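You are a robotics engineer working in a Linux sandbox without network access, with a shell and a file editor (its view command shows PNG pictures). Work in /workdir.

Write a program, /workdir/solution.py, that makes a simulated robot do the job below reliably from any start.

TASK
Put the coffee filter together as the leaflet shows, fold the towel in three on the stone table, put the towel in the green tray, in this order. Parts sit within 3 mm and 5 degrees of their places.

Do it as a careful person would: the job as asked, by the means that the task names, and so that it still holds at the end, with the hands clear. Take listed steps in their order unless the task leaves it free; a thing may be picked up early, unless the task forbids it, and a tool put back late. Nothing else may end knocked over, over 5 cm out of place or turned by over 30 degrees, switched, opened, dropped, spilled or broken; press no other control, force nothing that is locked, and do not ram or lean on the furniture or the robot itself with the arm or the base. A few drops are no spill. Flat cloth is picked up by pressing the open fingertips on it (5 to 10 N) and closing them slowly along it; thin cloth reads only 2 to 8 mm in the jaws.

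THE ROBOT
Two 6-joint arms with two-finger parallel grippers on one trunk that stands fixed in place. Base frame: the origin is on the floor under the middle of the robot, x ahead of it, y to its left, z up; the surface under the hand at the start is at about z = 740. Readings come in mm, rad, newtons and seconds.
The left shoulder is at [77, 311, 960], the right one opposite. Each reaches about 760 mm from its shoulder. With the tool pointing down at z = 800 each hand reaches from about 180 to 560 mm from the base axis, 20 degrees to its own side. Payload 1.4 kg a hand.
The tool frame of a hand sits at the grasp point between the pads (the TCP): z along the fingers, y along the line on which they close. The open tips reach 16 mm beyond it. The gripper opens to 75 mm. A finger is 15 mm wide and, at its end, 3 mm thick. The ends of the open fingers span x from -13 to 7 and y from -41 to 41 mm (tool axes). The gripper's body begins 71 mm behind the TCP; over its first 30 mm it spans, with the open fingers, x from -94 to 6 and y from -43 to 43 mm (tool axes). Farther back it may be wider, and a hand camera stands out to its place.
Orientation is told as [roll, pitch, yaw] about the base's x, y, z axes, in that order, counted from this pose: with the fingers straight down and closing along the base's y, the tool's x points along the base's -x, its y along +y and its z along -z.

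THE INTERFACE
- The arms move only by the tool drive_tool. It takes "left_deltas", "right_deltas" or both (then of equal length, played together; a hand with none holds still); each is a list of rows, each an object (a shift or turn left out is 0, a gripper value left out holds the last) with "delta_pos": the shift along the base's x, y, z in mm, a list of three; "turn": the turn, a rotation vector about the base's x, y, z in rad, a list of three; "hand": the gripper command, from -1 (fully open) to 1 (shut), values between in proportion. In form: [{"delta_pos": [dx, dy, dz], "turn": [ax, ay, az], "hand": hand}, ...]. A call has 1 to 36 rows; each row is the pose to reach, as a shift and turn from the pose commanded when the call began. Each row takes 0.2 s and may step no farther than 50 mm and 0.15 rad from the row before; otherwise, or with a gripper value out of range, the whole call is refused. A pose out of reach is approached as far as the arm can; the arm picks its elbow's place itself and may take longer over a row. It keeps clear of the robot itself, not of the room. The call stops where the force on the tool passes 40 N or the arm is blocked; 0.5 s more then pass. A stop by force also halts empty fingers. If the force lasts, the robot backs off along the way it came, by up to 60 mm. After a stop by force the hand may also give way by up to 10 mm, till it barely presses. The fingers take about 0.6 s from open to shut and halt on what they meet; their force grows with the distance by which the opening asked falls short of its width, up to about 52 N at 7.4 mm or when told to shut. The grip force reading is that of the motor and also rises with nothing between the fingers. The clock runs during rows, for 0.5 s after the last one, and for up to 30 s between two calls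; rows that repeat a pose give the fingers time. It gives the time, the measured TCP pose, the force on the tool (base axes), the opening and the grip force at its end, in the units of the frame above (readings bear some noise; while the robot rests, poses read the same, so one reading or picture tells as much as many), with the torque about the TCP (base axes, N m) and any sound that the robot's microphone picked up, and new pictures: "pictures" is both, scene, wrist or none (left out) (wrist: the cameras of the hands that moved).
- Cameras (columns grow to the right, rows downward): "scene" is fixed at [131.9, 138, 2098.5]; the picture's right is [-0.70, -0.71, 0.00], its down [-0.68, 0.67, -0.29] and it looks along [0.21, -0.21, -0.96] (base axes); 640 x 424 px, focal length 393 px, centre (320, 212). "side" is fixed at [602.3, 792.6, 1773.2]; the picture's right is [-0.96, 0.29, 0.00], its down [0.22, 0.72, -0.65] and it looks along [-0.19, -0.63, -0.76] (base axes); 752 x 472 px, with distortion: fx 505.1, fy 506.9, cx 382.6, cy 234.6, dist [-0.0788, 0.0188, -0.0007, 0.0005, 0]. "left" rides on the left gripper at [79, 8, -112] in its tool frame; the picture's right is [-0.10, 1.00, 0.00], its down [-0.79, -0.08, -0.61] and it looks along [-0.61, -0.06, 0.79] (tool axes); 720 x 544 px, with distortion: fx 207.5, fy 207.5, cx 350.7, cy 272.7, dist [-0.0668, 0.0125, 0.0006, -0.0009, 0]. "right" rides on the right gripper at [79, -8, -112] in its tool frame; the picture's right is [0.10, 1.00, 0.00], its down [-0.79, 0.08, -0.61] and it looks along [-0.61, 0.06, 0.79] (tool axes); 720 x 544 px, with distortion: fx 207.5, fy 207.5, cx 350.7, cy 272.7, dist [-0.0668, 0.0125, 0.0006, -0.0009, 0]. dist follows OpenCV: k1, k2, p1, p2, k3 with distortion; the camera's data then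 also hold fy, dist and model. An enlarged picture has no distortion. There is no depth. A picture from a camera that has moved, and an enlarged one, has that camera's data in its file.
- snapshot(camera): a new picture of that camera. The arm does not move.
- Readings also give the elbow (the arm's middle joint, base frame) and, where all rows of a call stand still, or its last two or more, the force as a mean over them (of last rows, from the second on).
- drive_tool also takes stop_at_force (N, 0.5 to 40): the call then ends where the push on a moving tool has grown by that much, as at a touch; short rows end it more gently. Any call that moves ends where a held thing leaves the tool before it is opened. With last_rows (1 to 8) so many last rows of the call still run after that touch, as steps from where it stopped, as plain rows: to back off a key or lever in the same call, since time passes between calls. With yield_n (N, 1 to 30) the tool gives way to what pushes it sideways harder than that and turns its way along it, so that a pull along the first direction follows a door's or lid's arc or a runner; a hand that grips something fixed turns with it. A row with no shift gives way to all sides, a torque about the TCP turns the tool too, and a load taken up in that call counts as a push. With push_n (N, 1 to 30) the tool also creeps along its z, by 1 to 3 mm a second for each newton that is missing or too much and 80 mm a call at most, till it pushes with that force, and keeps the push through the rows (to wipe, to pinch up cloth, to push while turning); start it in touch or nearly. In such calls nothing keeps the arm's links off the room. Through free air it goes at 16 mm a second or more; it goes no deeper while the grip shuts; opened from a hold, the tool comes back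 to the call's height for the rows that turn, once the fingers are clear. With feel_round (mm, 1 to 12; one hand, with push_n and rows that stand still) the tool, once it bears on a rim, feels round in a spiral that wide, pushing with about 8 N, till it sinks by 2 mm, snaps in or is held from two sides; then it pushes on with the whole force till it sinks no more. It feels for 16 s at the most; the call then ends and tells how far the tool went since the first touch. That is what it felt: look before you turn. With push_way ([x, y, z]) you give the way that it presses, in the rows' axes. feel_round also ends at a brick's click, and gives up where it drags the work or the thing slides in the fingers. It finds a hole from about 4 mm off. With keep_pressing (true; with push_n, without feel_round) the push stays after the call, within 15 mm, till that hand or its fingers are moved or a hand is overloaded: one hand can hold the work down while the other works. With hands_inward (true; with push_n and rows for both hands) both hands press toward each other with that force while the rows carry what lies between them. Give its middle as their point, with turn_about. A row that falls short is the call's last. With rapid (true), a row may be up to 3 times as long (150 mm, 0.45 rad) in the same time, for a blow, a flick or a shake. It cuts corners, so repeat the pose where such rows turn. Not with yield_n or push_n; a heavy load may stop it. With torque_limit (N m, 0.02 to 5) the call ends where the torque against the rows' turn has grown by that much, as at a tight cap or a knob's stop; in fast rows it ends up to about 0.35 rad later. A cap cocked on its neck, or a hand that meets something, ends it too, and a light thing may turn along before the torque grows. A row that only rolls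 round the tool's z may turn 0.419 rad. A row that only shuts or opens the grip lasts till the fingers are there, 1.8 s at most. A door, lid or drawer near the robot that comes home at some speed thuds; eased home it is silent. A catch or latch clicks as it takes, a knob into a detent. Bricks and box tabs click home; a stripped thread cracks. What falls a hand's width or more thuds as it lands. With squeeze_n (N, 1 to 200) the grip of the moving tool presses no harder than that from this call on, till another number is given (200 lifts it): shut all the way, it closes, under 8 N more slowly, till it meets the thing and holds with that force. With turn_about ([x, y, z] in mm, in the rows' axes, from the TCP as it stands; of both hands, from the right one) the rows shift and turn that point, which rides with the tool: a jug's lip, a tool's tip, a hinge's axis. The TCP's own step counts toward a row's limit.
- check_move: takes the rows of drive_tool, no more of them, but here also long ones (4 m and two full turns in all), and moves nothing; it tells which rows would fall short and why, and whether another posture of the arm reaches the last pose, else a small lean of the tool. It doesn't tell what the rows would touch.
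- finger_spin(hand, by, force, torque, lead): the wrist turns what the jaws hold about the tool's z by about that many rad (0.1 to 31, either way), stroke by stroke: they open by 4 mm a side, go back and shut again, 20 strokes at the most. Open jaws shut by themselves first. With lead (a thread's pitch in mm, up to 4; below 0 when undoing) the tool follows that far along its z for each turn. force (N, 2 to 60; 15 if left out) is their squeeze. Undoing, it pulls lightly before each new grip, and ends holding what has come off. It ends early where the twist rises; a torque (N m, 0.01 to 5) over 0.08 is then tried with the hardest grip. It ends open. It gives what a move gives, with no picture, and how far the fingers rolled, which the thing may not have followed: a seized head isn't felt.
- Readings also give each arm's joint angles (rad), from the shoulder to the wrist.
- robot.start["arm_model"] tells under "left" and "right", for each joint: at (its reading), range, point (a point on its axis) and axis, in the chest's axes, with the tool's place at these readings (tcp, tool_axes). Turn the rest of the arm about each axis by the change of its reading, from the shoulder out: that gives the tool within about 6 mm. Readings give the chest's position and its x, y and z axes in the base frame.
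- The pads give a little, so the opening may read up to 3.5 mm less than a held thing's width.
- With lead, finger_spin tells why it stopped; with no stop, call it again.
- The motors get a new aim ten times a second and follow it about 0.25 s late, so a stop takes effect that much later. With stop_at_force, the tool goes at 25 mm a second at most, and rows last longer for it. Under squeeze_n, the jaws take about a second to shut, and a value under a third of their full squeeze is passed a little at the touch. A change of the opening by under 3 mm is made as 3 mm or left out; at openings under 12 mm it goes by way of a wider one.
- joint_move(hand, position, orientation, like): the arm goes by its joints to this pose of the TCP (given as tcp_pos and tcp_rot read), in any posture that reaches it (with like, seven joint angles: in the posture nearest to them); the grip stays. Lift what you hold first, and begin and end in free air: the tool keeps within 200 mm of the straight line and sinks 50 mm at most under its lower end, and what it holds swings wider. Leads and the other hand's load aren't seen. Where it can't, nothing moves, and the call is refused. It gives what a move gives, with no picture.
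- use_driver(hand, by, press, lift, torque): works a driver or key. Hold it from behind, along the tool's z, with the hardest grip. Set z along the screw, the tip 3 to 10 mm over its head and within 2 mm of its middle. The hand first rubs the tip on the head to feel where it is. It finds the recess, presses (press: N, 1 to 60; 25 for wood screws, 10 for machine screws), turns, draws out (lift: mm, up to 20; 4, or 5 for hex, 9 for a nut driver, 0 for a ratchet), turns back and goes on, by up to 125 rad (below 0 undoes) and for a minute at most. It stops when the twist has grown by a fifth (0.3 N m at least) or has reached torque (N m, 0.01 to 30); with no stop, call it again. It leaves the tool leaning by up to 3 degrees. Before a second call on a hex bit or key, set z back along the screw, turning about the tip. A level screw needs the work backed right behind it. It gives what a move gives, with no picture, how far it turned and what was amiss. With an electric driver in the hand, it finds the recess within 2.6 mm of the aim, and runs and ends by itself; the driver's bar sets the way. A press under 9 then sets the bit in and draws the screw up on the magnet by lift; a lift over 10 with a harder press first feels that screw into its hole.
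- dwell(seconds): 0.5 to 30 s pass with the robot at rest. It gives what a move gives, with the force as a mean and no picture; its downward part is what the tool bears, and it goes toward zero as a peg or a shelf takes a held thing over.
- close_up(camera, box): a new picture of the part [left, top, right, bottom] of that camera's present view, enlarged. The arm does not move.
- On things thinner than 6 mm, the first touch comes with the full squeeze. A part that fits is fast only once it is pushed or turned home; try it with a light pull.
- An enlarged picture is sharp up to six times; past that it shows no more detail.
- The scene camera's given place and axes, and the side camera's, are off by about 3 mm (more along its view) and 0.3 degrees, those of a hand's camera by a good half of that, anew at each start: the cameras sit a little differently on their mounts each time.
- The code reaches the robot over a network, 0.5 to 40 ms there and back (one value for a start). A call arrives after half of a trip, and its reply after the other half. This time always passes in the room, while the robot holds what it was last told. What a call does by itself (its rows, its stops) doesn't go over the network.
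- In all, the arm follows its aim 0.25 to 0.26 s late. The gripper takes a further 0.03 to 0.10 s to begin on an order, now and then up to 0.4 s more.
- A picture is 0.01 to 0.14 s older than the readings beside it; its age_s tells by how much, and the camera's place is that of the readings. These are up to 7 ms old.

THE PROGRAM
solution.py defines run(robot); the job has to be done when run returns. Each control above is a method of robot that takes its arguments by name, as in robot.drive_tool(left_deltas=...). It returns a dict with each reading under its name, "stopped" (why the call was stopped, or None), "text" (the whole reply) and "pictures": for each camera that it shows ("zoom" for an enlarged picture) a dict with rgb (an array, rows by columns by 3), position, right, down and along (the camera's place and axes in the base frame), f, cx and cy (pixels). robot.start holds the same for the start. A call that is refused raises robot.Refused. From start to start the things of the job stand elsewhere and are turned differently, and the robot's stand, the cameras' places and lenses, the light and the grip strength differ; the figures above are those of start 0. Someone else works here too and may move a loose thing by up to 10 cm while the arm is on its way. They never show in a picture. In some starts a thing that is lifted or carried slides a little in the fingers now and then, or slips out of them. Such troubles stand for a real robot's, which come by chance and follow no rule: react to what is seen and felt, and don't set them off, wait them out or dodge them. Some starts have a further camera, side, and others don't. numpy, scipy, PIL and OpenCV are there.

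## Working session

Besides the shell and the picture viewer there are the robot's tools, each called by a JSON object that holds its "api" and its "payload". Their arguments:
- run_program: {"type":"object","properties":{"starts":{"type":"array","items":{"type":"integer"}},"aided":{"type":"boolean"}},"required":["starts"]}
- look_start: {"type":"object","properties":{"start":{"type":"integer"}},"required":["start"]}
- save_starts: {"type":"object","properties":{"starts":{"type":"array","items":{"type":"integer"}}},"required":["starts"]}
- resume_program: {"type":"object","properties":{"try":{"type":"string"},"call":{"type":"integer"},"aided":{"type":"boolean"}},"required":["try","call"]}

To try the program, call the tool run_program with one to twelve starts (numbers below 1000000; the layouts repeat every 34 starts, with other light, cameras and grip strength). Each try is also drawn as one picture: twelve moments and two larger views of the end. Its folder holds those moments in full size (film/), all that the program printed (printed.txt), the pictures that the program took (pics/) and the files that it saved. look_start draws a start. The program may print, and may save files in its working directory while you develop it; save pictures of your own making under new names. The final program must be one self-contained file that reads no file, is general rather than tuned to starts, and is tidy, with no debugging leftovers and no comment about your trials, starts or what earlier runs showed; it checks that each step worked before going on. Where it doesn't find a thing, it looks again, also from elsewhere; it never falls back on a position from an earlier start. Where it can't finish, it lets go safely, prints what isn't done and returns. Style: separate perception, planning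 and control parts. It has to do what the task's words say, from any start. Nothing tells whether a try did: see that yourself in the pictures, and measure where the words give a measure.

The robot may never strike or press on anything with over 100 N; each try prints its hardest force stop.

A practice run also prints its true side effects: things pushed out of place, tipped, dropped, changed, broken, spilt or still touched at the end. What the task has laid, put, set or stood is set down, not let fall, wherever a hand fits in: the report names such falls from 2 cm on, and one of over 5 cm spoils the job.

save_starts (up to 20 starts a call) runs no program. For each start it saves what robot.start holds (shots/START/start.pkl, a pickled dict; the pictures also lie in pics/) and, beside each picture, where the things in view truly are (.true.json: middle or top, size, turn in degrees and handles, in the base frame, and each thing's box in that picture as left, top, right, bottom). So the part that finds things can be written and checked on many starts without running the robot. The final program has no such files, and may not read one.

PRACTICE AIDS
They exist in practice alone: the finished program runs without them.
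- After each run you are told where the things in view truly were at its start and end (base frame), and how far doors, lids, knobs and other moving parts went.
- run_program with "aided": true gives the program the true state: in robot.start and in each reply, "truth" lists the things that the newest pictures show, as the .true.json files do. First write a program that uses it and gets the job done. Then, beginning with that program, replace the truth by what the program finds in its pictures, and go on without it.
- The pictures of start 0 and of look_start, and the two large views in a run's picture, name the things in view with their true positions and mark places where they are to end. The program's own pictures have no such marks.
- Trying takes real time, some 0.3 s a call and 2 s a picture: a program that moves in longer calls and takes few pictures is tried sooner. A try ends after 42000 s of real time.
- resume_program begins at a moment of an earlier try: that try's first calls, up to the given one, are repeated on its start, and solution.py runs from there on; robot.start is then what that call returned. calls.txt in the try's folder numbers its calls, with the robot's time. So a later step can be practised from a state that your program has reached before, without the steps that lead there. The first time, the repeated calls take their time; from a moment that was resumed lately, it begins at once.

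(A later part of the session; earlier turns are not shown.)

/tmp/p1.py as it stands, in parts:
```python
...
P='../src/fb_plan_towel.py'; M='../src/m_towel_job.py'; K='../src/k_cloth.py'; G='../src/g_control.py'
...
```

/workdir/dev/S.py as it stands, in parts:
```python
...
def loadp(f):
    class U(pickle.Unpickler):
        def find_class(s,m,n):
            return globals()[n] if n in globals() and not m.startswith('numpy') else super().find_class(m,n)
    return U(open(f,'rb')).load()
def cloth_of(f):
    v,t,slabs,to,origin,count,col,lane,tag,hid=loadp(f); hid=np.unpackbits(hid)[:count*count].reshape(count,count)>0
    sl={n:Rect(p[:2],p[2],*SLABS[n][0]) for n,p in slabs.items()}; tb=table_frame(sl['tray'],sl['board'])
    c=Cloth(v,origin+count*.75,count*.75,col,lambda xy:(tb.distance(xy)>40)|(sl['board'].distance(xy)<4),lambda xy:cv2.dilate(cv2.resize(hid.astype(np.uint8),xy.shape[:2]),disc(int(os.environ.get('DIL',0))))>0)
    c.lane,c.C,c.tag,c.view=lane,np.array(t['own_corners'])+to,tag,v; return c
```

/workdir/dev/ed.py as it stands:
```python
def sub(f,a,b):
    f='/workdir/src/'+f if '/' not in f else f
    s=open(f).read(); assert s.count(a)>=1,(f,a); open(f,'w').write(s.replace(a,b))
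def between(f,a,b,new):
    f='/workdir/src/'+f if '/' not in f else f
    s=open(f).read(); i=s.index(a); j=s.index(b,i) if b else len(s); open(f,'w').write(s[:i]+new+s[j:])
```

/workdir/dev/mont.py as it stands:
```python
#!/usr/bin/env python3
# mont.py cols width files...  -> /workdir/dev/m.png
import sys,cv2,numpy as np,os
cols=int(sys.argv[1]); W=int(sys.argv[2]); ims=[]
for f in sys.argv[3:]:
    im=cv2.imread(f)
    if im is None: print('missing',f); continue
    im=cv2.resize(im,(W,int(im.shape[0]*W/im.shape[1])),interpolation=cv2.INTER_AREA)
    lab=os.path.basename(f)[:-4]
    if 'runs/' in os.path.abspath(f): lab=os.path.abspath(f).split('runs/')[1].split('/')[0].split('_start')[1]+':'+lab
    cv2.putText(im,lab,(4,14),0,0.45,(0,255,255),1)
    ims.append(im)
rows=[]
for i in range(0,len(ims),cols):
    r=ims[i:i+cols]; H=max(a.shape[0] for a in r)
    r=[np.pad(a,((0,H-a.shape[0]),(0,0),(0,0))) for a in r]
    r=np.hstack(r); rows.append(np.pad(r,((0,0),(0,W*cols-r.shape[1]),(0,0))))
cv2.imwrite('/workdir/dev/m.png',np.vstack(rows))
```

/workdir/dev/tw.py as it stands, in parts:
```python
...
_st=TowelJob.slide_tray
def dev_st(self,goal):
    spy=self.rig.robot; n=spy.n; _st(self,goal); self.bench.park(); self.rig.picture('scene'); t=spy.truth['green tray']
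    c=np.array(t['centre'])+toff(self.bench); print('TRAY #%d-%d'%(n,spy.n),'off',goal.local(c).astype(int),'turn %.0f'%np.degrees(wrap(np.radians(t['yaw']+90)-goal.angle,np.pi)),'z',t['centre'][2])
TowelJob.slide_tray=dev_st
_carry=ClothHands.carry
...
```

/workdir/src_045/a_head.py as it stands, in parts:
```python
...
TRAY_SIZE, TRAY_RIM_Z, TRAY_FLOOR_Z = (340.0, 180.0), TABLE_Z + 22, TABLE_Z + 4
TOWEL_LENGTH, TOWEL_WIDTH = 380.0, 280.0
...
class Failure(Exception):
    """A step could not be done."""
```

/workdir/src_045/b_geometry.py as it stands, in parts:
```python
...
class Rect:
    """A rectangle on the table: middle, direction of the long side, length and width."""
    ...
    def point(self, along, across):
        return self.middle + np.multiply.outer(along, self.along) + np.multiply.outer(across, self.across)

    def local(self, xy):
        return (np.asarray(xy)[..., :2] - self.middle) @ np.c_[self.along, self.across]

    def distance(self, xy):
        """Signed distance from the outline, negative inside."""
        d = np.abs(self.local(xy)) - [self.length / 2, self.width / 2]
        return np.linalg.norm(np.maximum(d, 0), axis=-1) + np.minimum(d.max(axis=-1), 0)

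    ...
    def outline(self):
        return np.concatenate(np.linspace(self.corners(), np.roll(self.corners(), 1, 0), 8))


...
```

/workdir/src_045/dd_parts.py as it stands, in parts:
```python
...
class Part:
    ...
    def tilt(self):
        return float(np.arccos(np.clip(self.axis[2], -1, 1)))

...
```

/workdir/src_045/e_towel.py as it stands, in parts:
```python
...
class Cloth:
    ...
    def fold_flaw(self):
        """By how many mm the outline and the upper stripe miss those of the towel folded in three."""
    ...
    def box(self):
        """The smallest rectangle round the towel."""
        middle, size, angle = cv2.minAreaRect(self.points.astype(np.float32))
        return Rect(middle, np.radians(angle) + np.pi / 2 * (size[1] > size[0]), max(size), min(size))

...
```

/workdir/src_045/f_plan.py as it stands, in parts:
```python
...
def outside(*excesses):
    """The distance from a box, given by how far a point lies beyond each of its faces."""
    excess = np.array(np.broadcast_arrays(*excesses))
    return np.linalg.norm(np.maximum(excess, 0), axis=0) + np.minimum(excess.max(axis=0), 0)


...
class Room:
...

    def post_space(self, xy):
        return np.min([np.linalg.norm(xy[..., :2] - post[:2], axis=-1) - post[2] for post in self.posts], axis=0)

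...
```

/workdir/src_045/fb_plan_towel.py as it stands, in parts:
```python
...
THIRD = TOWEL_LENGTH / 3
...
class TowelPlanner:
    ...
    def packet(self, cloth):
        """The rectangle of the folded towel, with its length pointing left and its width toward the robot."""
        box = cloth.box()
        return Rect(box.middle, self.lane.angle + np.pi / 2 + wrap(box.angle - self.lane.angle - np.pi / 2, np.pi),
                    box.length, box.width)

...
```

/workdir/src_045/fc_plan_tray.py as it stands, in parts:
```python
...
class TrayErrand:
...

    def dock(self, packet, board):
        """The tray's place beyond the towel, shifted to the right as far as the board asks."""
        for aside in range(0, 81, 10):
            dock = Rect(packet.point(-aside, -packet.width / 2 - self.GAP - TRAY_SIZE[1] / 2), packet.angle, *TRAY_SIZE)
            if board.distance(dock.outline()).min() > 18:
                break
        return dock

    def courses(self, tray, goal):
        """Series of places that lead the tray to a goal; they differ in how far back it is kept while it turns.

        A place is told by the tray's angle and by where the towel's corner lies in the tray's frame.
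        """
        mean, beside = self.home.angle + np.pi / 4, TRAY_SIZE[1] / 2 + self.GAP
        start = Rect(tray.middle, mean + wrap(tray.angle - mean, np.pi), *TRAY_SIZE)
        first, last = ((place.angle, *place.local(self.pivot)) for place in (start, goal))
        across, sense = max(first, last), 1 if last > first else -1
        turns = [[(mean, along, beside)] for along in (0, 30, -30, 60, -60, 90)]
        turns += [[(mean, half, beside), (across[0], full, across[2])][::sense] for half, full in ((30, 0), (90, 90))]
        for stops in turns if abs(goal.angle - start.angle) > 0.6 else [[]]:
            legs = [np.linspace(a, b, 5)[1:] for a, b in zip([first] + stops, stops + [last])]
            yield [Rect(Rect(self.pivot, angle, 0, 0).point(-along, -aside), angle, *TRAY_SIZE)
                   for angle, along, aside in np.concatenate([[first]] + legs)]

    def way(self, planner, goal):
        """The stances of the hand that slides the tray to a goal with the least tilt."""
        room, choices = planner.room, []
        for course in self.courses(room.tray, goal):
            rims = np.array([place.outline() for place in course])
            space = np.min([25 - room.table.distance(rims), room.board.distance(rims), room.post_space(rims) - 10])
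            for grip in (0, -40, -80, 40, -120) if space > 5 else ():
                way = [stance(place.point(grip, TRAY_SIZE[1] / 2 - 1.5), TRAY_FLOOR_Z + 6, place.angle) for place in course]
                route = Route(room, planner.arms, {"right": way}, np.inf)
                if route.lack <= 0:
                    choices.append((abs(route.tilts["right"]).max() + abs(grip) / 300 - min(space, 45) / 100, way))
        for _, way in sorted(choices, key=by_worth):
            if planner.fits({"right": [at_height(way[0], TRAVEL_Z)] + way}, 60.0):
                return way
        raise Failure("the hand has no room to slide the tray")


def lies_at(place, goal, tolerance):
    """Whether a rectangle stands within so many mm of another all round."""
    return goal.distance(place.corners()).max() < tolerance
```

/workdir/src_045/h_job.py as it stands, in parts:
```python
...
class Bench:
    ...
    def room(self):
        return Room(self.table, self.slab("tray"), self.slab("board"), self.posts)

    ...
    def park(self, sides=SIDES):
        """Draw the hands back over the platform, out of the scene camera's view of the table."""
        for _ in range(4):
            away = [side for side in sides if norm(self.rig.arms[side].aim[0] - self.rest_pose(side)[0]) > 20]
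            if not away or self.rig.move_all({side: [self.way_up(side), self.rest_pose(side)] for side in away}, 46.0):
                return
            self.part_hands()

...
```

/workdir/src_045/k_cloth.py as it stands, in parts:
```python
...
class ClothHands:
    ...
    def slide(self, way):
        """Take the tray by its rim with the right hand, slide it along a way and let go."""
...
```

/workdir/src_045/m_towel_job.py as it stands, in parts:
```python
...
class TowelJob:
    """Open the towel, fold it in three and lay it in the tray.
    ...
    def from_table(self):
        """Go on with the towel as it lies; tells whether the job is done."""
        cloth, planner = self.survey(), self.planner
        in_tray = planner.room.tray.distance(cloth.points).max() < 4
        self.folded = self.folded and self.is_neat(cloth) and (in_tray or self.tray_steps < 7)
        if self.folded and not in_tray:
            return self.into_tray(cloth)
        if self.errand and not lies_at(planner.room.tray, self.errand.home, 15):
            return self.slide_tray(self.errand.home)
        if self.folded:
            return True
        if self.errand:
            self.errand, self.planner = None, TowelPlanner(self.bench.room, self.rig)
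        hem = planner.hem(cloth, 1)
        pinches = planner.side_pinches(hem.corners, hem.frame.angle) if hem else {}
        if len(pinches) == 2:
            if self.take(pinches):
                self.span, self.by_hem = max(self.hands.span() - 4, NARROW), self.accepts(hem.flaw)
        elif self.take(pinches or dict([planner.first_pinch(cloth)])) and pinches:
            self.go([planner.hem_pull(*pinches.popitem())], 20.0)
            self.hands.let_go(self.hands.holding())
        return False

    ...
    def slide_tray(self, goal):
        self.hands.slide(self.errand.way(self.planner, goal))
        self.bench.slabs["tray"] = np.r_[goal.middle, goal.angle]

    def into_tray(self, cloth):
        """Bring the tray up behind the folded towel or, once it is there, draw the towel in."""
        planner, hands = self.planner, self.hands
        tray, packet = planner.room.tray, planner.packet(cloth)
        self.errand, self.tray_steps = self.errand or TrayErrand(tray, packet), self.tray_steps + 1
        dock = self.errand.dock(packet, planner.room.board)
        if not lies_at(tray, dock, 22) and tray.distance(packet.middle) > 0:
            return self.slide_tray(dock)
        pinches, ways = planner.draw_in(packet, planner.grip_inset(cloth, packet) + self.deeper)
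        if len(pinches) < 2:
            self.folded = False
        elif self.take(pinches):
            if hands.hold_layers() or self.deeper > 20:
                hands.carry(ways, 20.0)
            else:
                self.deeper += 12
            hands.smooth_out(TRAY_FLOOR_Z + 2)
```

```bash
cd /workdir/dev; cat ../src/e_towel.py | sed -n 1,263p
```

```text
# ======================================================================== perception: the towel

STRIPE_INSET, FIRST_LINES = 21.5, (52.0, 57.5)


def towel_pattern(a, b, first):
    """The towel's redness a mm in from a long edge and b mm in from a short one, given the first cross line."""
    lines = np.maximum(soft((4 - abs(wrap(a - 20, 40))) / 4), soft((4 - abs(wrap(b - first, 40))) / 4) * (b > 30))
    stripe = soft((7.5 - abs(b - STRIPE_INSET)) / 4)
    return np.maximum(0.52 * lines, stripe) * soft(a / 4) * soft(b / 4)


def redness(view, points, table=None):
    """How red the picture is at a map of points 1.5 mm apart, with broad red faces such as wood left out."""
    colours = Colours(view, table, 1.0)
    red = sample((colours.red + 0.4 * colours.blue) * soft((colours.relative[..., 0] - 0.25) / 0.15),
                 view.pixels(points))
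    wood = cv2.dilate(cv2.morphologyEx((red > 0.14).astype(np.uint8), cv2.MORPH_OPEN, disc(15)), disc(4))
    return np.where(wood, 0, red).astype(np.float32)


def towel_mask(red, hidden=False):
    """The patch of a redness map that the towel's lines cover; hidden parts may join its pieces."""
    lines = cv2.morphologyEx((red > 0.3).astype(np.uint8), cv2.MORPH_OPEN, np.ones((2, 2), np.uint8))
    closed = cv2.morphologyEx(np.pad(lines, 25), cv2.MORPH_CLOSE, disc(19))[25:-25, 25:-25] > 0
    pieces = [blob & closed for blob in blobs(closed | hidden)] + [closed & False]
    return ndimage.binary_fill_holes(max(pieces, key=lambda piece: red[piece].sum()))


def find_towel(view, middle, table, ignore):
    """The middle and the radius of the towel in a picture that may blur its lines, or None."""
    points = Grid(middle, 520, 1.5).points()
    points = points[towel_mask(1.8 * redness(view, at(points, TABLE_Z + 2), table) * ~ignore(points))]
    if len(points) < 1500:
        return None
    middle, radius = cv2.minEnclosingCircle(points.astype(np.float32))
    return np.array(middle), radius


def hang_length(view, tip, table):
    """How far the towel hangs below the fingertips, in a picture from the side."""
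    aside, drop = np.meshgrid(np.arange(-120, 121, 1.5), np.arange(0, 500, 1.5))
    points = at(tip[:2] + aside[..., None] * left_of(unit((tip - view.position)[:2])), tip[2] - drop)
    return float(drop[towel_mask(redness(view, points, table))].max(initial=0))


def steps_from(mask, cell):
    """For each cell of a mask, the length in cells of the way to it from one of them."""
    steps, reached = np.zeros(mask.shape), np.zeros(mask.shape, np.uint8)
    reached[cell] = 1
    kernels = [cv2.getStructuringElement(shape, (3, 3)) for shape in (cv2.MORPH_CROSS, cv2.MORPH_RECT)]
    for count in itertools.count(1):
        grown = cv2.dilate(reached, kernels[count % 2]) & mask
        if np.array_equal(grown, reached):
            return steps
        steps[grown > reached], reached = count, grown


class Edge:
    """A place on the towel's outline, with the way out of the cloth there.

    breadth tells how blunt the outline is. At the end of a stripe, corner tells how well the pattern fits
    that of a flat corner, body is the way from the short edge into the cloth, and cover is how far the table
    beyond it is hidden.
    """

    def __init__(self, point, outward, breadth=55.0, corner=0.0, body=None, layers=1):
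        self.point, self.outward, self.breadth, self.layers = np.array(point, float), unit(outward), breadth, layers
        self.corner, self.body, self.cover = corner, body, 0.0

    @property
    def flat(self):
        return self.corner > 0.66


class Stripe:
    """A visible piece of a dark stripe: its middle line, its ends on the outline, and the hidden lengths beyond it.

    An end next to something that hides the table counts only if it looks like a corner, and of a short stripe
    only the freer one does.
    """

    def __init__(self, line, ends):
        self.line, self.middle = line, line.mean(axis=0)
        self.direction = np.linalg.svd(line - self.middle, full_matrices=False)[2][0]
        along = np.sort((line - self.middle) @ self.direction)
        self.span, self.length, self.gap = along[[0, -1]], float(np.ptp(along)), float(np.diff(along).max())
        self.bend = float(np.percentile(abs((line - self.middle) @ left_of(self.direction)), 90))
        self.corners = [end for end in ends if end.corner > 0.8 or not end.cover]
        self.ends = [end for end in self.corners if self.length > 215 or end.cover == min(e.cover for e in ends)]
        self.hidden = [max(end.cover, 75) for end in ends if end not in self.ends]

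    def is_whole(self):
        """Whether it runs straight across the towel, as far as it can be seen."""
        return (self.ends and len(self.ends + self.hidden) == 2 and self.bend < 16
                and max(215 - sum(self.hidden), 70) < self.length < TOWEL_WIDTH + 20)


def joined(stripes):
    """The stripes that two pieces make up, as where an arm hides the middle."""
    for a, b in itertools.combinations(stripes, 2):
        apart = unit(a.middle - b.middle)
        ends = [end for stripe, way in ((a, apart), (b, -apart)) for end in stripe.corners if end.outward @ way > 0.95]
        if len(ends) == 2:
            yield Stripe(np.r_[a.line, b.line], ends)


class Hem:
    """A short edge that lies straight: a frame in its middle that points out of the cloth, and its visible corners.

    flaw is how much of its length is missing, as where a corner is turned over.
    """

    def __init__(self, stripe, cloth):
        outward = left_of(stripe.direction) * np.sign(left_of(stripe.direction) @ (stripe.middle - cloth.middle))
        frame = Rect(stripe.middle + STRIPE_INSET * outward, angle_of(outward), 0, 0)
        along, across = frame.local(cloth.points).T
        self.overhang, self.corners, sides, self.flaw = float(along.max()), {}, [], 0.0
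        for end in stripe.ends:
            sign = np.sign(end.outward @ frame.across)
            sides.append(sign * np.max(sign * across[abs(along + 72) < 30], initial=0))
            self.flaw += max(sign * (sides[-1] - frame.local(end.point)[1]) - 4, 0) + 10 * (not end.flat)
            self.corners[SIDES[int(sign < 0)]] = Edge(end.point, sign * frame.across, 55.0, end.corner, -outward)
        if len(sides) == 1:
            sides.append(sides[0] - np.sign(sides[0]) * TOWEL_WIDTH)
        self.flaw += max(TOWEL_WIDTH - 12 - np.ptp(sides), 0)
        self.frame = Rect(frame.point(0, np.mean(sides)), frame.angle, 0, np.ptp(sides))


class Cloth:
    """The towel as a picture shows it, mapped onto the table.

    ignore and hidden tell for points on the table where the towel cannot lie, and where it cannot be seen.
    """

    def __init__(self, view, middle, half, table, ignore, hidden):
        self.grid = Grid(middle, half, 1.5)
        points = self.grid.points()
        self.red = redness(view, at(points, TABLE_Z + 2), table) * ~ignore(points)
        self.hidden = hidden(points) | ~view.sees(at(points, TABLE_Z), 3)
        self.mask = towel_mask(self.red, self.hidden)
        self.points, self.area = points[self.mask], self.mask.sum() * self.grid.step ** 2
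        self.stripes, self.corners, self.tips, self.hems = [], [], [], []
        if self.area > 3000:
            self.middle = self.points.mean(axis=0)
            self.stripes = [self.stripe_along(line) for line in self.dark_lines()]
            self.corners = [end for stripe in self.stripes for end in stripe.corners if end.flat or end.breadth < 60]
            self.stripes = list(joined(self.stripes)) + self.stripes
            self.hems = [Hem(stripe, self) for stripe in self.stripes if stripe.is_whole()]
            self.tips = self.outline_tips()

    def is_whole(self):
        """Whether all of the outline is in view."""
        unseen = np.pad(self.hidden[1:-1, 1:-1], 1, constant_values=True)
        return not (cv2.dilate(self.mask.astype(np.uint8), disc(6)) & unseen).any()

    def fold_flaw(self):
        """By how many mm the outline and the upper stripe miss those of the towel folded in three."""
        box, flaws = self.box(), [np.inf]
        for stripe in self.stripes:
            ends = abs(box.local(stripe.middle + np.outer(stripe.span, stripe.direction)))
            misses = np.linalg.norm(ends - [box.length / 2 - 6, box.width / 2 - STRIPE_INSET], axis=1)
            flaws.append(max(misses.max() - 6, (stripe.gap - 20) / 3, (box.length - stripe.length) / 2 - 12))
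        return max(abs(box.length - TOWEL_WIDTH) - 6, abs(box.width - THIRD) - 2,
                   box.width - self.area / box.length - 10, min(flaws))

    def breadth_toward(self, direction):
        """How broad the towel's end is that points this way."""
        along = self.points @ direction
        return np.ptp(self.points[along > along.max() - 60] @ left_of(direction)) if self.tips else 0.0

    def box(self):
        """The smallest rectangle round the towel."""
        middle, size, angle = cv2.minAreaRect(self.points.astype(np.float32))
        return Rect(middle, np.radians(angle) + np.pi / 2 * (size[1] > size[0]), max(size), min(size))

    def values(self, image, xy):
        xy = np.asarray(xy, float)
        return sample(image.astype(np.float32), self.grid.cells(xy.reshape(-1, xy.shape[-2], 2))).reshape(xy.shape[:-1])

    def dark_lines(self):
        """The middle line of each visible piece of the dark stripes."""
        dark = cv2.morphologyEx((self.mask & (self.red > 0.76)).astype(np.uint8), cv2.MORPH_OPEN, disc(1))
        for piece in blobs(dark):
            window = ndimage.find_objects(piece.astype(int))[0]
            mask, xy = piece[window].astype(np.uint8), self.grid.points()[window]
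            if mask.sum() * self.grid.step ** 2 < 220:
                break
            steps = steps_from(mask, tuple(np.argwhere(mask)[0]))
            steps = steps_from(mask, np.unravel_index(steps.argmax(), steps.shape)) // 4
            line = np.array([xy[(steps == k) & (mask > 0)].mean(axis=0) for k in range(int(steps.max()) + 1)])
            if len(line) >= 6:
                yield line[2:-2]
            else:
                middle = xy[mask > 0].mean(axis=0)
                yield middle + np.outer([-1, 1], np.linalg.svd(xy[mask > 0] - middle, full_matrices=False)[2][0])

    def stripe_along(self, line):
        points, ends = [line], []
        for path in (line, line[::-1]):
            outward = unit(path[0] - path[min(8, len(path) - 1)])
            ray = path[0] + np.outer(np.arange(160), outward)
            dark, rim = np.argmax(self.values(self.red, ray) < 0.55), np.argmin(self.values(self.mask, ray) > 0.5)
            points.append(ray[[dark]])
            if rim - dark < (75 if len(line) > 25 else 25):
                ends.append(self.corner_at(ray[dark if rim - dark < 8 else rim - 2], outward))
                if self.values(self.hidden, ray[:rim + 20]).any():
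                    ends[-1].cover = self.values(self.hidden, ray[dark:]).sum()
        return Stripe(np.concatenate(points), ends)

    def near(self, point):
        """The cloth round a point, and how broad it is there."""
        points = self.points[np.linalg.norm(self.points - point, axis=1) < 45]
        return points, len(points) * self.grid.step ** 2 / 45

    def pattern_fit(self, point, outward, size):
        """How well a square of this size fits a corner's pattern, with the stripe ending at the point.

        Also gives the side of the stripe on which the cloth then lies.
        """
        a, b = (v.ravel() for v in np.meshgrid(np.arange(3.0, size, 2.5), np.r_[3:11:2.5, 33:size:2.5]))
        patterns = np.array([unit(red - red.mean()) for red in (towel_pattern(a, b, first) for first in FIRST_LINES)])
        poses = list(itertools.product((1, -1), np.arange(-0.2, 0.21, 3.5 / size), (-4, -2, 0, 2, 4), (-2, 0, 2)))
        hand, turn, inward, aside = np.array(poses, float).T[..., None]
        out = heading(angle_of(outward) + turn)
        xy = point - out * (a + inward)[..., None] + left_of(out) * (hand * (b - STRIPE_INSET + aside))[..., None]
        red = np.minimum(self.values(self.red, xy), 0.6)
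        red -= red.mean(axis=1, keepdims=True)
        scores = (red @ patterns.T).max(axis=1) / (np.linalg.norm(red, axis=1) + 0.2)
        return float(scores.max()), left_of(outward) * hand[scores.argmax(), 0]

    def corner_at(self, point, outward):
        return Edge(point, outward, max(self.near(point)[1], 40), *self.pattern_fit(point, outward, 68))

    def uncovered(self, corner):
        """How far the pattern runs on from a corner unbroken by another layer, from 0 to 1."""
        return self.pattern_fit(corner.point, corner.outward, 130)[0]

    def corner_near(self, point):
        """The corner that was seen at this point before, or None."""
        corners = [end for stripe in self.stripes for end in stripe.corners
                   if norm(end.point - point) < (70 if end in self.corners else 35)]
        return max(corners, key=lambda edge: edge.corner - norm(edge.point - point) / 200, default=None)

    def tip(self, direction):
        """The place that stands out farthest this way: a flat corner if one lies there."""
        point = self.points[np.argmax(self.points @ direction)]
        corners = [edge for edge in self.corners if edge.flat and norm(edge.point - point) < 42]
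        if corners:
            return max(corners, key=lambda edge: edge.corner)
        points, breadth = self.near(point)
        return Edge(point, point - points.mean(axis=0), breadth)

    def outline_tips(self):
        """The places that stand out farthest, all round, as far as they are in plain view."""
        tips = []
        for tip in map(self.tip, heading(np.arange(16) * np.pi / 8)):
            in_view = tip.flat or not self.values(self.hidden, tip.point + 15 * heading(np.arange(8) * np.pi / 4)).any()
            if in_view and all(norm(tip.point - other.point) > 35 for other in tips):
                tips.append(tip)
        return tips
```

```bash
cd /workdir/dev; for r in 041 044 045; do for d in ../runs/${r}_start*; do grep -E '^(PINCH|STIFF|DRAWN|PACKET)' $d/log.txt | awk -v d=${d##*_start} '/^PINCH/{p2=p1;p1=$0} /^STIFF/{st=$0} /^PACKET/{ if(dr){ split(p2,a,"op "); split(p1,b,"op "); printf "%s pre[%s] pinch %s %s | %s | post[%s]\n",d,pre,substr(a[2],1,4),substr(b[2],1,4),dr,substr($0,index($0,"flaw"),52); dr=""}; pre=substr($0,index($0,"flaw"),52)} /^DRAWN/{dr=$0}'; done; done | sed 's/true //g; s/hems //g; s/DRAWN //; s/True//' | cut -c1-190
```

```text
77 pre[flaw 5 [3 8 6 6] 280 275 288 x 127 out 153] pinch 5.9  8.8  | [2.8, 3.1]  | post[flaw 7 [ 3 11 10  7] 281 271 283 x 135 out]
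78 pre[flaw 8 [15 11  6 32] 281 250 287 x 130 out] pinch 3.6  4.8  | [3.6, 2.8]  | post[flaw 18 [12 19  6 35] 271 251 282 x 146 ou]
88 pre[flaw 7 [ 6  7  2 12] 277 272 288 x 131 out] pinch 3.1  4.7  | [3.0, 2.7]  | post[flaw 13 [5 2 2 8] 278 275 287 x 140 out -6]
90 pre[flaw 5 [6 3 9 9] 274 263 286 x 129 out 150] pinch 6.3  3.0  | [2.7, 3.0]  | post[flaw 10 [5 4 4 4] 275 275 287 x 138 out -5]
91 pre[flaw 12 [0 4 4 0] 279 281 288 x 130 out 14] pinch 3.6  4.8  | [4.0, 2.8]  | post[flaw 12 [6 4 6 3] 275 282 286 x 137 out -7]
92 pre[flaw 13 [ 3 28 14 11] 254 283 295 x 131 ou] pinch 1.9  3.1  | [1.9, 3.1]  | post[flaw 163 [102  40  20  98] 259 270 294 x 2]
93 pre[flaw 16 [ 5 12  8  7] 269 283 301 x 136 ou] pinch 3.2  14.6 | [3.5, 14.6]  | post[flaw 6 [ 5 12 12  7] 269 265 287 x 133 out]
94 pre[flaw 14 [ 4 16 15  1] 271 281 289 x 131 ou] pinch 7.5  4.7  | [3.4, 2.5]  | post[flaw 16 [ 7 16 15  2] 268 281 291 x 140 ou]
95 pre[flaw 10 [16  8  4 21] 274 280 293 x 137 ou] pinch 2.8  7.4  | [2.6, 6.6]  | post[flaw 11 [ 8 17 13 15] 260 256 277 x 139 ou]
101 pre[flaw 4 [4 2 3 5] 280 273 286 x 130 out 157] pinch 2.9  7.6  | [2.9, 2.9]  | post[flaw 22 [11  7  4  8] 277 278 289 x 150 ou]
102 pre[flaw 2 [0 0 2 2] 281 274 282 x 130 out 153] pinch 2.5  5.2  | [2.5, 2.9]  | post[flaw 26 [14  4  3 13] 283 276 282 x 154 ou]
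103 pre[flaw 17 [3 5 7 6] 281 271 290 x 146 out 17] pinch 6.0  12.3 | [2.7, 12.0]  | post[flaw 94 [12 53 54 17] 253 271 286 x 222 ou]
103 pre[flaw 18 [ 4 21 10 23] 262 248 272 x 146 ou] pinch 4.5  2.4  | [2.7, 2.4]  | post[flaw 59 [32 21 21 39] 268 239 294 x 187 ou]
105 pre[flaw 5 [2 3 3 6] 278 270 287 x 133 out 158] pinch 6.6  5.9  | [3.1, 3.1]  | post[flaw 16 [ 7  7  1 13] 280 266 296 x 142 ou]
106 pre[flaw 7 [ 1 11  1 11] 269 271 292 x 130 out] pinch 3.4  4.9  | [3.0, 2.7]  | post[flaw 21 [11 15  2  9] 260 273 294 x 149 ou]
107 pre[flaw 15 [ 8 21  3 22] 253 263 297 x 143 ou] pinch 5.0  4.5  | [2.8, 4.3]  | post[flaw 17 [ 4 22 11  9] 261 282 303 x 135 ou]
108 pre[flaw 4 [2 4 2 3] 277 279 287 x 132 out 155] pinch 3.2  3.2  | [3.0, 3.2]  | post[flaw 4 [1 6 5 1] 277 280 282 x 131 out -3 ]
96 pre[flaw 19 [ 8  6 15 19] 284 248 291 x 147 ou] pinch 10.1 2.9  | [3.4, 2.4]  | post[flaw 28 [ 6  7 18 20] 282 243 289 x 157 ou]
99 pre[flaw 5 [4 8 7 9] 283 267 291 x 131 out 155] pinch 3.4  2.8  | [3.4, 2.5]  | post[flaw 36 [21 15 16 22] 277 270 283 x 164 ou]
110 pre[flaw 12 [5 9 7 5] 285 275 294 x 138 out 16] pinch 2.8  3.2  | inset 17 [2.8, 3.2]  | post[flaw 20 [10 11  9  9] 284 271 292 x 148 ou]
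112 pre[flaw 5 [2 3 3 2] 280 282 285 x 131 out 157] pinch 5.7  5.3  | inset 18 [3.0, 2.7]  | post[flaw 5 [6 1 0 6] 278 279 286 x 132 out -5 ]
113 pre[flaw 9 [3 4 0 5] 276 274 288 x 137 out 157] pinch 2.8  2.4  | inset 25 [2.4, 2.4]  | post[flaw 25 [ 2 11 12  2] 276 275 292 x 154 ou]
115 pre[flaw 21 [15 45  6 41] 221 239 258 x 144 ou] pinch 2.7  2.4  | inset 41 [2.7, 2.4]  | post[flaw 151 [76 39 29 71] 248 244 312 x 279 o]
115 pre[flaw 19 [ 8  9 10  7] 283 278 290 x 147 ou] pinch 12.6 6.6  | inset 37 [12.0, 3.0]  | post[flaw 24 [4 5 7 6] 281 270 289 x 152 out 4 ]
115 pre[flaw 24 [ 7 18 20  7] 282 257 304 x 152 ou] pinch 2.7  2.4  | inset 56 [2.7, 2.1]  | post[flaw 70 [29 19 40 33] 269 248 295 x 198 ou]
115 pre[flaw 3 [ 8 22  2 28] 265 259 286 x 130 out] pinch 3.0  8.7  | inset 16 [3.0, 3.0]  | post[flaw 11 [ 6 15  0 22] 269 263 284 x 140 ou]
117 pre[flaw 8 [2 3 4 2] 282 282 288 x 137 out 164] pinch 4.8  3.2  | inset 25 [2.2, 3.4]  | post[flaw 28 [19  7  7 19] 278 277 283 x 156 ou]
117 pre[flaw 15 [ 5  6  4 12] 279 264 290 x 134 ou] pinch 2.9  2.9  | inset 22 [3.1, 3.2]  | post[flaw 17 [ 8 12  6 14] 284 263 292 x 135 ou]
118 pre[flaw 8 [ 4 29  9 18] 251 272 293 x 136 out] pinch 5.8  6.4  | inset 24 [2.2, 3.0]  | post[flaw 27 [ 3 15 17  9] 280 265 288 x 156 ou]
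119 pre[flaw 4 [ 8  6  2 15] 278 267 286 x 130 out] pinch 2.4  4.0  | inset 15 [2.3, 3.8]  | post[flaw 30 [12  9  9 13] 266 265 279 x 158 ou]
120 pre[flaw 8 [7 7 5 5] 270 282 289 x 132 out 165] pinch 3.5  2.5  | inset 21 [3.0, 2.5]  | post[flaw 15 [12 13 10 11] 266 284 293 x 134 ou]
```

```bash
cd /workdir/dev; ls ../runs/045_start113/top_5[6-9]* ../runs/045_start117/top_4[4-8]* ../runs/045_start119/top_7[2-6]* | tr '\n' ' '; python3 mont.py 3 441 $(ls ../runs/045_start113/top_5[7-9]* | head -3) $(ls ../runs/045_start117/top_4[4-6]*| head -3) $(ls ../runs/045_start119/top_7[2-4]* | head -3)
```

```text
../runs/045_start113/top_572.png ../runs/045_start113/top_579.png ../runs/045_start113/top_591.png ../runs/045_start117/top_449.png ../runs/045_start117/top_456.png ../runs/045_start117/top_468.png ../runs/045_start117/top_484.png ../runs/045_start119/top_721.png ../runs/045_start119/top_728.png ../runs/045_start119/top_740.png ../runs/045_start119/top_756.png ../runs/045_start119/top_759.png 
```

View /workdir/dev/m.png

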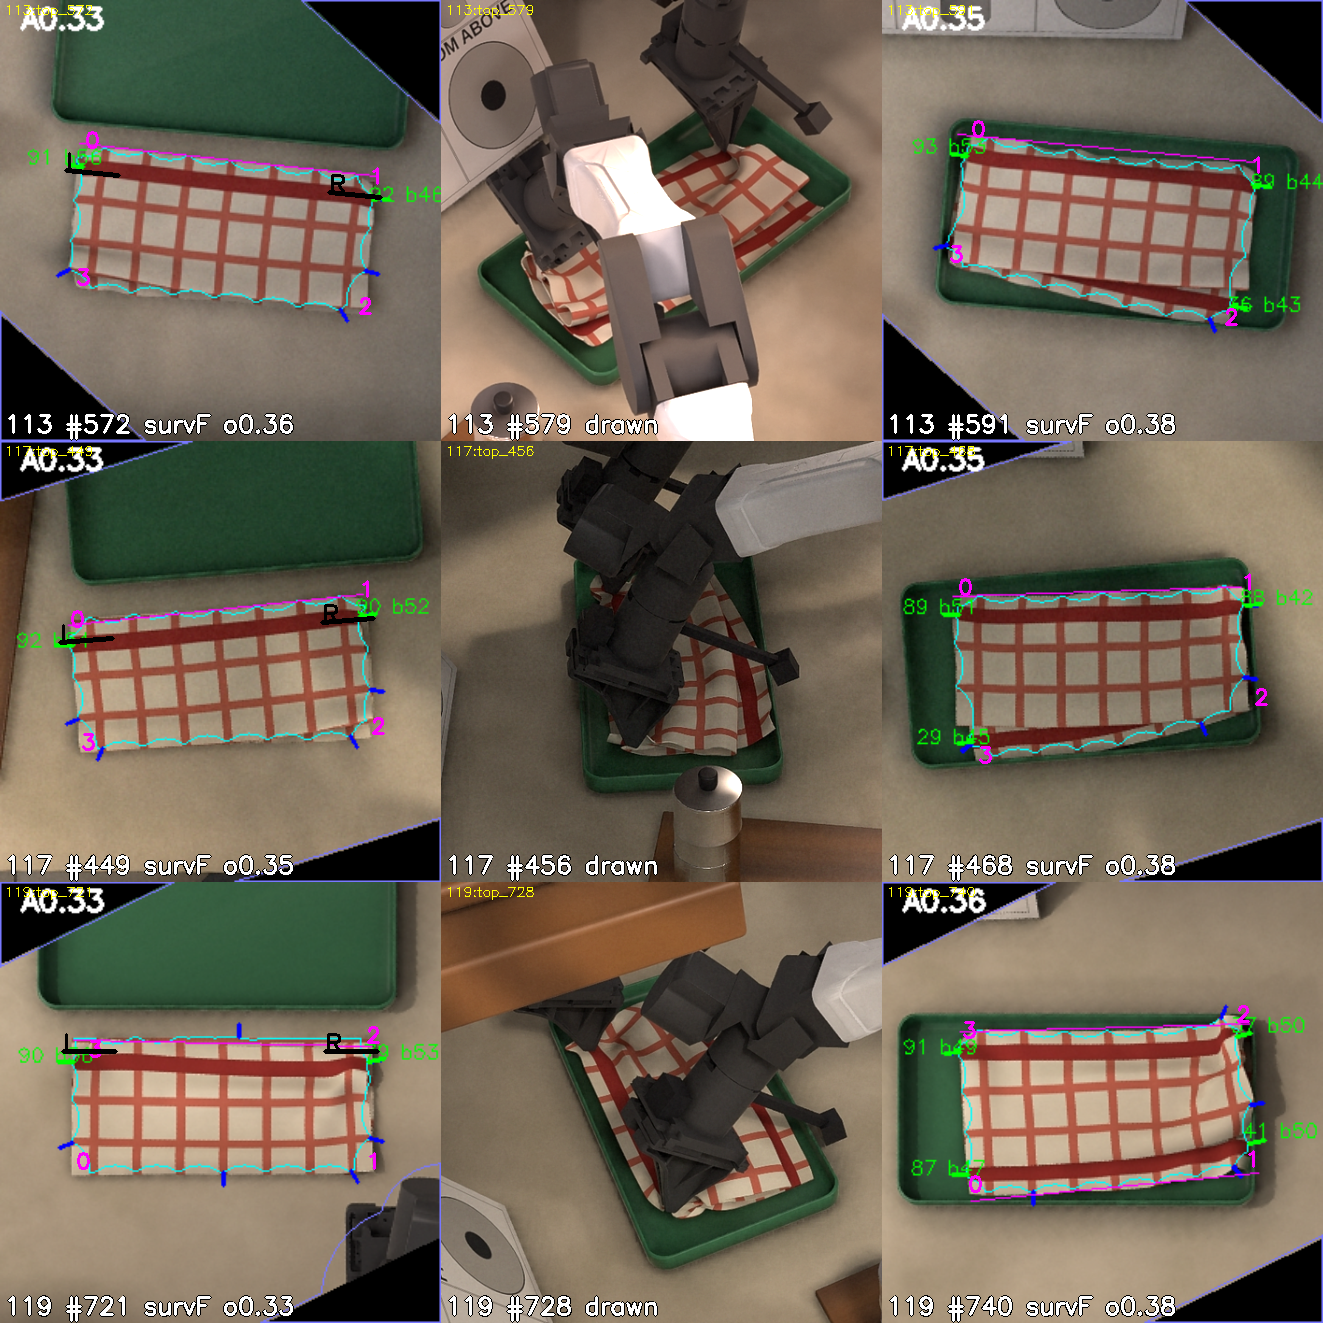

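```bash
cd /workdir/dev; cat > /tmp/p.py <<'E'
from ed import *
sub('f_plan.py','''    def post_space(self, xy):''','''    def tray_space(self, xy):
        """The same for the rim of the tray, which may go farther back beside the leaflet."""
        along, across = np.moveaxis(self.table.local(xy), -1, 0)
        return np.min([along + 275, 400 - along, self.table.width / 2 + 25 - abs(across),
                       outside(280 - along, -60 - across), self.board.distance(xy), self.post_space(xy) - 10], axis=0)

    def post_space(self, xy):''')
between('fc_plan_tray.py','    def dock(self','    def courses(self','''    def dock(self, packet, room):
        """The tray's place beyond the towel, nearer to it or shifted to the right as far as the room asks."""
        docks = [Rect(packet.point(-aside, -(packet.width + TRAY_SIZE[1]) / 2 - gap), packet.angle, *TRAY_SIZE)
                 for aside in range(0, 81, 10) for gap in (self.GAP, self.GAP - 8)]
        return max(docks, key=lambda dock: min(room.tray_space(dock.outline()).min(), 18))

''')
sub('fc_plan_tray.py','''that slides the tray to a goal with the least tilt."""''','''that slides the tray to a goal with the least tilt, or None."""''')
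sub('fc_plan_tray.py','''            rims = np.array([place.outline() for place in course])
            space = np.min([25 - room.table.distance(rims), room.board.distance(rims), room.post_space(rims) - 10])
            for grip in (0, -40, -80, 40, -120) if space > 5 else ():''','''            space = room.tray_space(np.array([place.outline() for place in course[2:-1]])).min()
            for grip in (0, -40, -80, 40, -120) if space > 0 else ():''')
sub('fc_plan_tray.py','''        raise Failure("the hand has no room to slide the tray")''','''        return None''')
sub('m_towel_job.py','''        self.hands.slide(self.errand.way(self.planner, goal))
        self.bench.slabs["tray"] = np.r_[goal.middle, goal.angle]
''','''        """Slide the tray to a place; tells whether there is a way to it."""
        way = self.errand.way(self.planner, goal)
        if way:
            self.hands.slide(way)
            self.bench.slabs["tray"] = np.r_[goal.middle, goal.angle]
        return way is not None
''')
sub('m_towel_job.py','''            return self.slide_tray(self.errand.home)
''','''            if not self.slide_tray(self.errand.home):
                raise Failure("the hand has no room to slide the tray back")
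            return False
''')
sub('m_towel_job.py','''        dock = self.errand.dock(packet, planner.room.board)
        if not lies_at(tray, dock, 22) and tray.distance(packet.middle) > 0:
            return self.slide_tray(dock)
''','''        dock = self.errand.dock(packet, planner.room)
        if not lies_at(tray, dock, 22) and tray.distance(packet.middle) > 0:
            self.folded = planner.room.tray_space(dock.outline()).min() > 0 and self.slide_tray(dock)
            return
''')
sub('e_towel.py','''        return max(abs(box.length - TOWEL_WIDTH) - 6, abs(box.width - THIRD) - 2,''','''        return max(box.length - TOWEL_WIDTH - 6, 2 * (TOWEL_WIDTH - 5 - box.length), abs(box.width - THIRD) - 2,''')
sub('./tw.py','n=spy.n; _st(self,goal); self.bench.park()','n=spy.n; ok=_st(self,goal); self.bench.park()')
sub('./tw.py',''''z',t['centre'][2])
TowelJob.slide_tray''',''''z',t['centre'][2],ok); return ok
TowelJob.slide_tray''')
E
PYTHONPATH=.:$PYTHONPATH python3 /tmp/p.py; cat > t50.py <<'E'
from S import *
def diag(f,look):
    J=loadp(f); J.rig.is_clear=lambda p:True; P=J.planner; room=P.room; c=cloth_of(look); pk=P.packet(c); E=J.errand; dock=E.dock(pk,room)
    print(f[8:],'flaw %d'%c.fold_flaw(),'dock',pk.local(dock.middle),room.tray_space(dock.outline()).min(),[int(room.tray_space(np.array([p.outline() for p in co[2:-1]])).min()) for co in E.courses(room.tray,dock)],E.way(P,dock) is not None)
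diag('../runs/045_start114/trouble_554.pkl','../runs/045_start114/look_554.pkl')
diag('../runs/045_start114/trouble_778.pkl','../runs/045_start114/look_778.pkl')
diag('../runs/045_start119/trouble_592.pkl','../runs/045_start119/look_592.pkl')
E
python3 t50.py; cat ../src/b_geometry.py | sed -n 1,135p
```

```text
045_start114/trouble_554.pkl flaw 26 dock [ -70.   -181.85] 9.719689642962294 [-57, -44, -75, -40, -86, -35, -32, -5] False
045_start114/trouble_778.pkl flaw 30 dock [ -20.  -188.8] -18.248228931375934 [-98, -78, -108, -71, -119, -67, -59, -39] False
045_start119/trouble_592.pkl flaw 44 dock [ -60.   -187.99] 23.900574062967337 [-36, -24, -48, -13, -60, -8, -16, 15] True


# ======================================================================== geometry

def unit(v):
    v = np.asarray(v, float)
    return v / max(np.linalg.norm(v), 1e-12)


def norm(v):
    return float(np.linalg.norm(v))


def by_worth(entry):
    return entry[0]


def rotation(vector):
    return cv2.Rodrigues(np.asarray(vector, float))[0]


def rotvec(matrix):
    return Rotation.from_matrix(matrix).as_rotvec()


def turn_onto(a, b):
    """The least rotation that takes the direction a to the direction b."""
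    return rotation(unit(np.cross(a, b)) * np.arctan2(norm(np.cross(a, b)), a @ b))


def attitude(roll=0.0, pitch=0.0, yaw=0.0):
    """Tool axes (columns) for angles counted from the fingers-down pose."""
    angles = np.stack(np.broadcast_arrays(roll, pitch, yaw), -1).astype(float)
    turns = Rotation.from_euler("xyz", angles.reshape(-1, 3)).as_matrix()
    return turns.reshape(angles.shape[:-1] + (3, 3)) * [-1.0, 1.0, -1.0]


def angles_of(axes):
    """The roll, pitch and yaw of tool axes."""
    return Rotation.from_matrix(axes * [-1.0, 1.0, -1.0]).as_euler("xyz")


def heading(angle):
    return np.stack([np.cos(angle), np.sin(angle)], -1)


def angle_of(v):
    return np.arctan2(np.asarray(v)[..., 1], np.asarray(v)[..., 0])


def wrap(angle, period=2 * np.pi):
    return (angle + period / 2) % period - period / 2


def left_of(v):
    return np.asarray(v)[..., 1::-1] * [-1, 1]


def at(xy, z):
    xy = np.asarray(xy, float)
    return np.stack(np.broadcast_arrays(xy[..., 0], xy[..., 1], z), -1)


def fit(errors, x, mean, spread, scale, rounds=5):
    """Robust least squares: errors far beyond scale count little; x keeps near mean within spread."""
    x, spread = np.array(x, float), np.asarray(spread, float)
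    for _ in range(rounds):
        e = errors(x)
        jacobian = np.array([(errors(x + step) - e) / 1e-4 for step in 1e-4 * np.diag(spread)])
        weighted = jacobian / (scale ** 2 + e * e)
        x -= spread * np.linalg.solve(weighted @ jacobian.T + np.eye(len(x)), weighted @ e + (x - mean) / spread)
    return x


class Rect:
    """A rectangle on the table: middle, direction of the long side, length and width."""

    def __init__(self, middle, angle, length, width):
        self.middle, self.angle = np.array(middle, float), float(angle)
        self.length, self.width = float(length), float(width)
        self.along, self.across = heading(angle), left_of(heading(angle))

    def point(self, along, across):
        return self.middle + np.multiply.outer(along, self.along) + np.multiply.outer(across, self.across)

    def local(self, xy):
        return (np.asarray(xy)[..., :2] - self.middle) @ np.c_[self.along, self.across]

    def distance(self, xy):
        """Signed distance from the outline, negative inside."""
        d = np.abs(self.local(xy)) - [self.length / 2, self.width / 2]
        return np.linalg.norm(np.maximum(d, 0), axis=-1) + np.minimum(d.max(axis=-1), 0)

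    def corners(self):
        return np.array([self.point(a * self.length / 2, b * self.width / 2)
                         for a, b in ((-1, -1), (1, -1), (1, 1), (-1, 1))])

    def outline(self):
        return np.concatenate(np.linspace(self.corners(), np.roll(self.corners(), 1, 0), 8))


class View:
    """A picture with its camera. Pixel (0, 0) is the middle of the first pixel."""

    def __init__(self, picture):
        self.rgb = np.asarray(picture["rgb"])
        self.position = np.array(picture["position"], float)
        self.axes = Rotation.from_matrix(
            np.array([picture["right"], picture["down"], picture["along"]], float)).as_matrix()
        self.focal = np.array([picture["f"], picture.get("fy", picture["f"])], float)
        self.centre = np.array([picture["cx"], picture["cy"]], float) - 0.5
        self.dist = None if picture.get("dist") is None else np.array(picture["dist"], float)
        self.size = np.array(self.rgb.shape[1::-1])

    def moved(self, turn, shift):
        """The same picture with the camera carried along by x -> turn x + shift."""
        other = copy.copy(self)
        other.position, other.axes = turn @ self.position + shift, self.axes @ turn.T
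        return other

    def project(self, points):
        q = (np.asarray(points, float) - self.position) @ self.axes.T
        xy = q[..., :2] / np.maximum(q[..., 2:], 1e-3)
        if self.dist is not None:
            k1, k2, p1, p2, k3 = self.dist
            x, y = xy[..., 0], xy[..., 1]
            r2 = np.minimum(x * x + y * y, 9.0)
            k = 1 + r2 * (k1 + r2 * (k2 + r2 * k3))
            xy = np.stack([x * k + 2 * p1 * x * y + p2 * (r2 + 2 * x * x),
                           y * k + p1 * (r2 + 2 * y * y) + 2 * p2 * x * y], -1)
        return xy * self.focal + self.centre

    def sees(self, points, margin=0):
        u = self.project(points)
        ahead = (np.asarray(points, float) - self.position) @ self.axes[2] > 1
```

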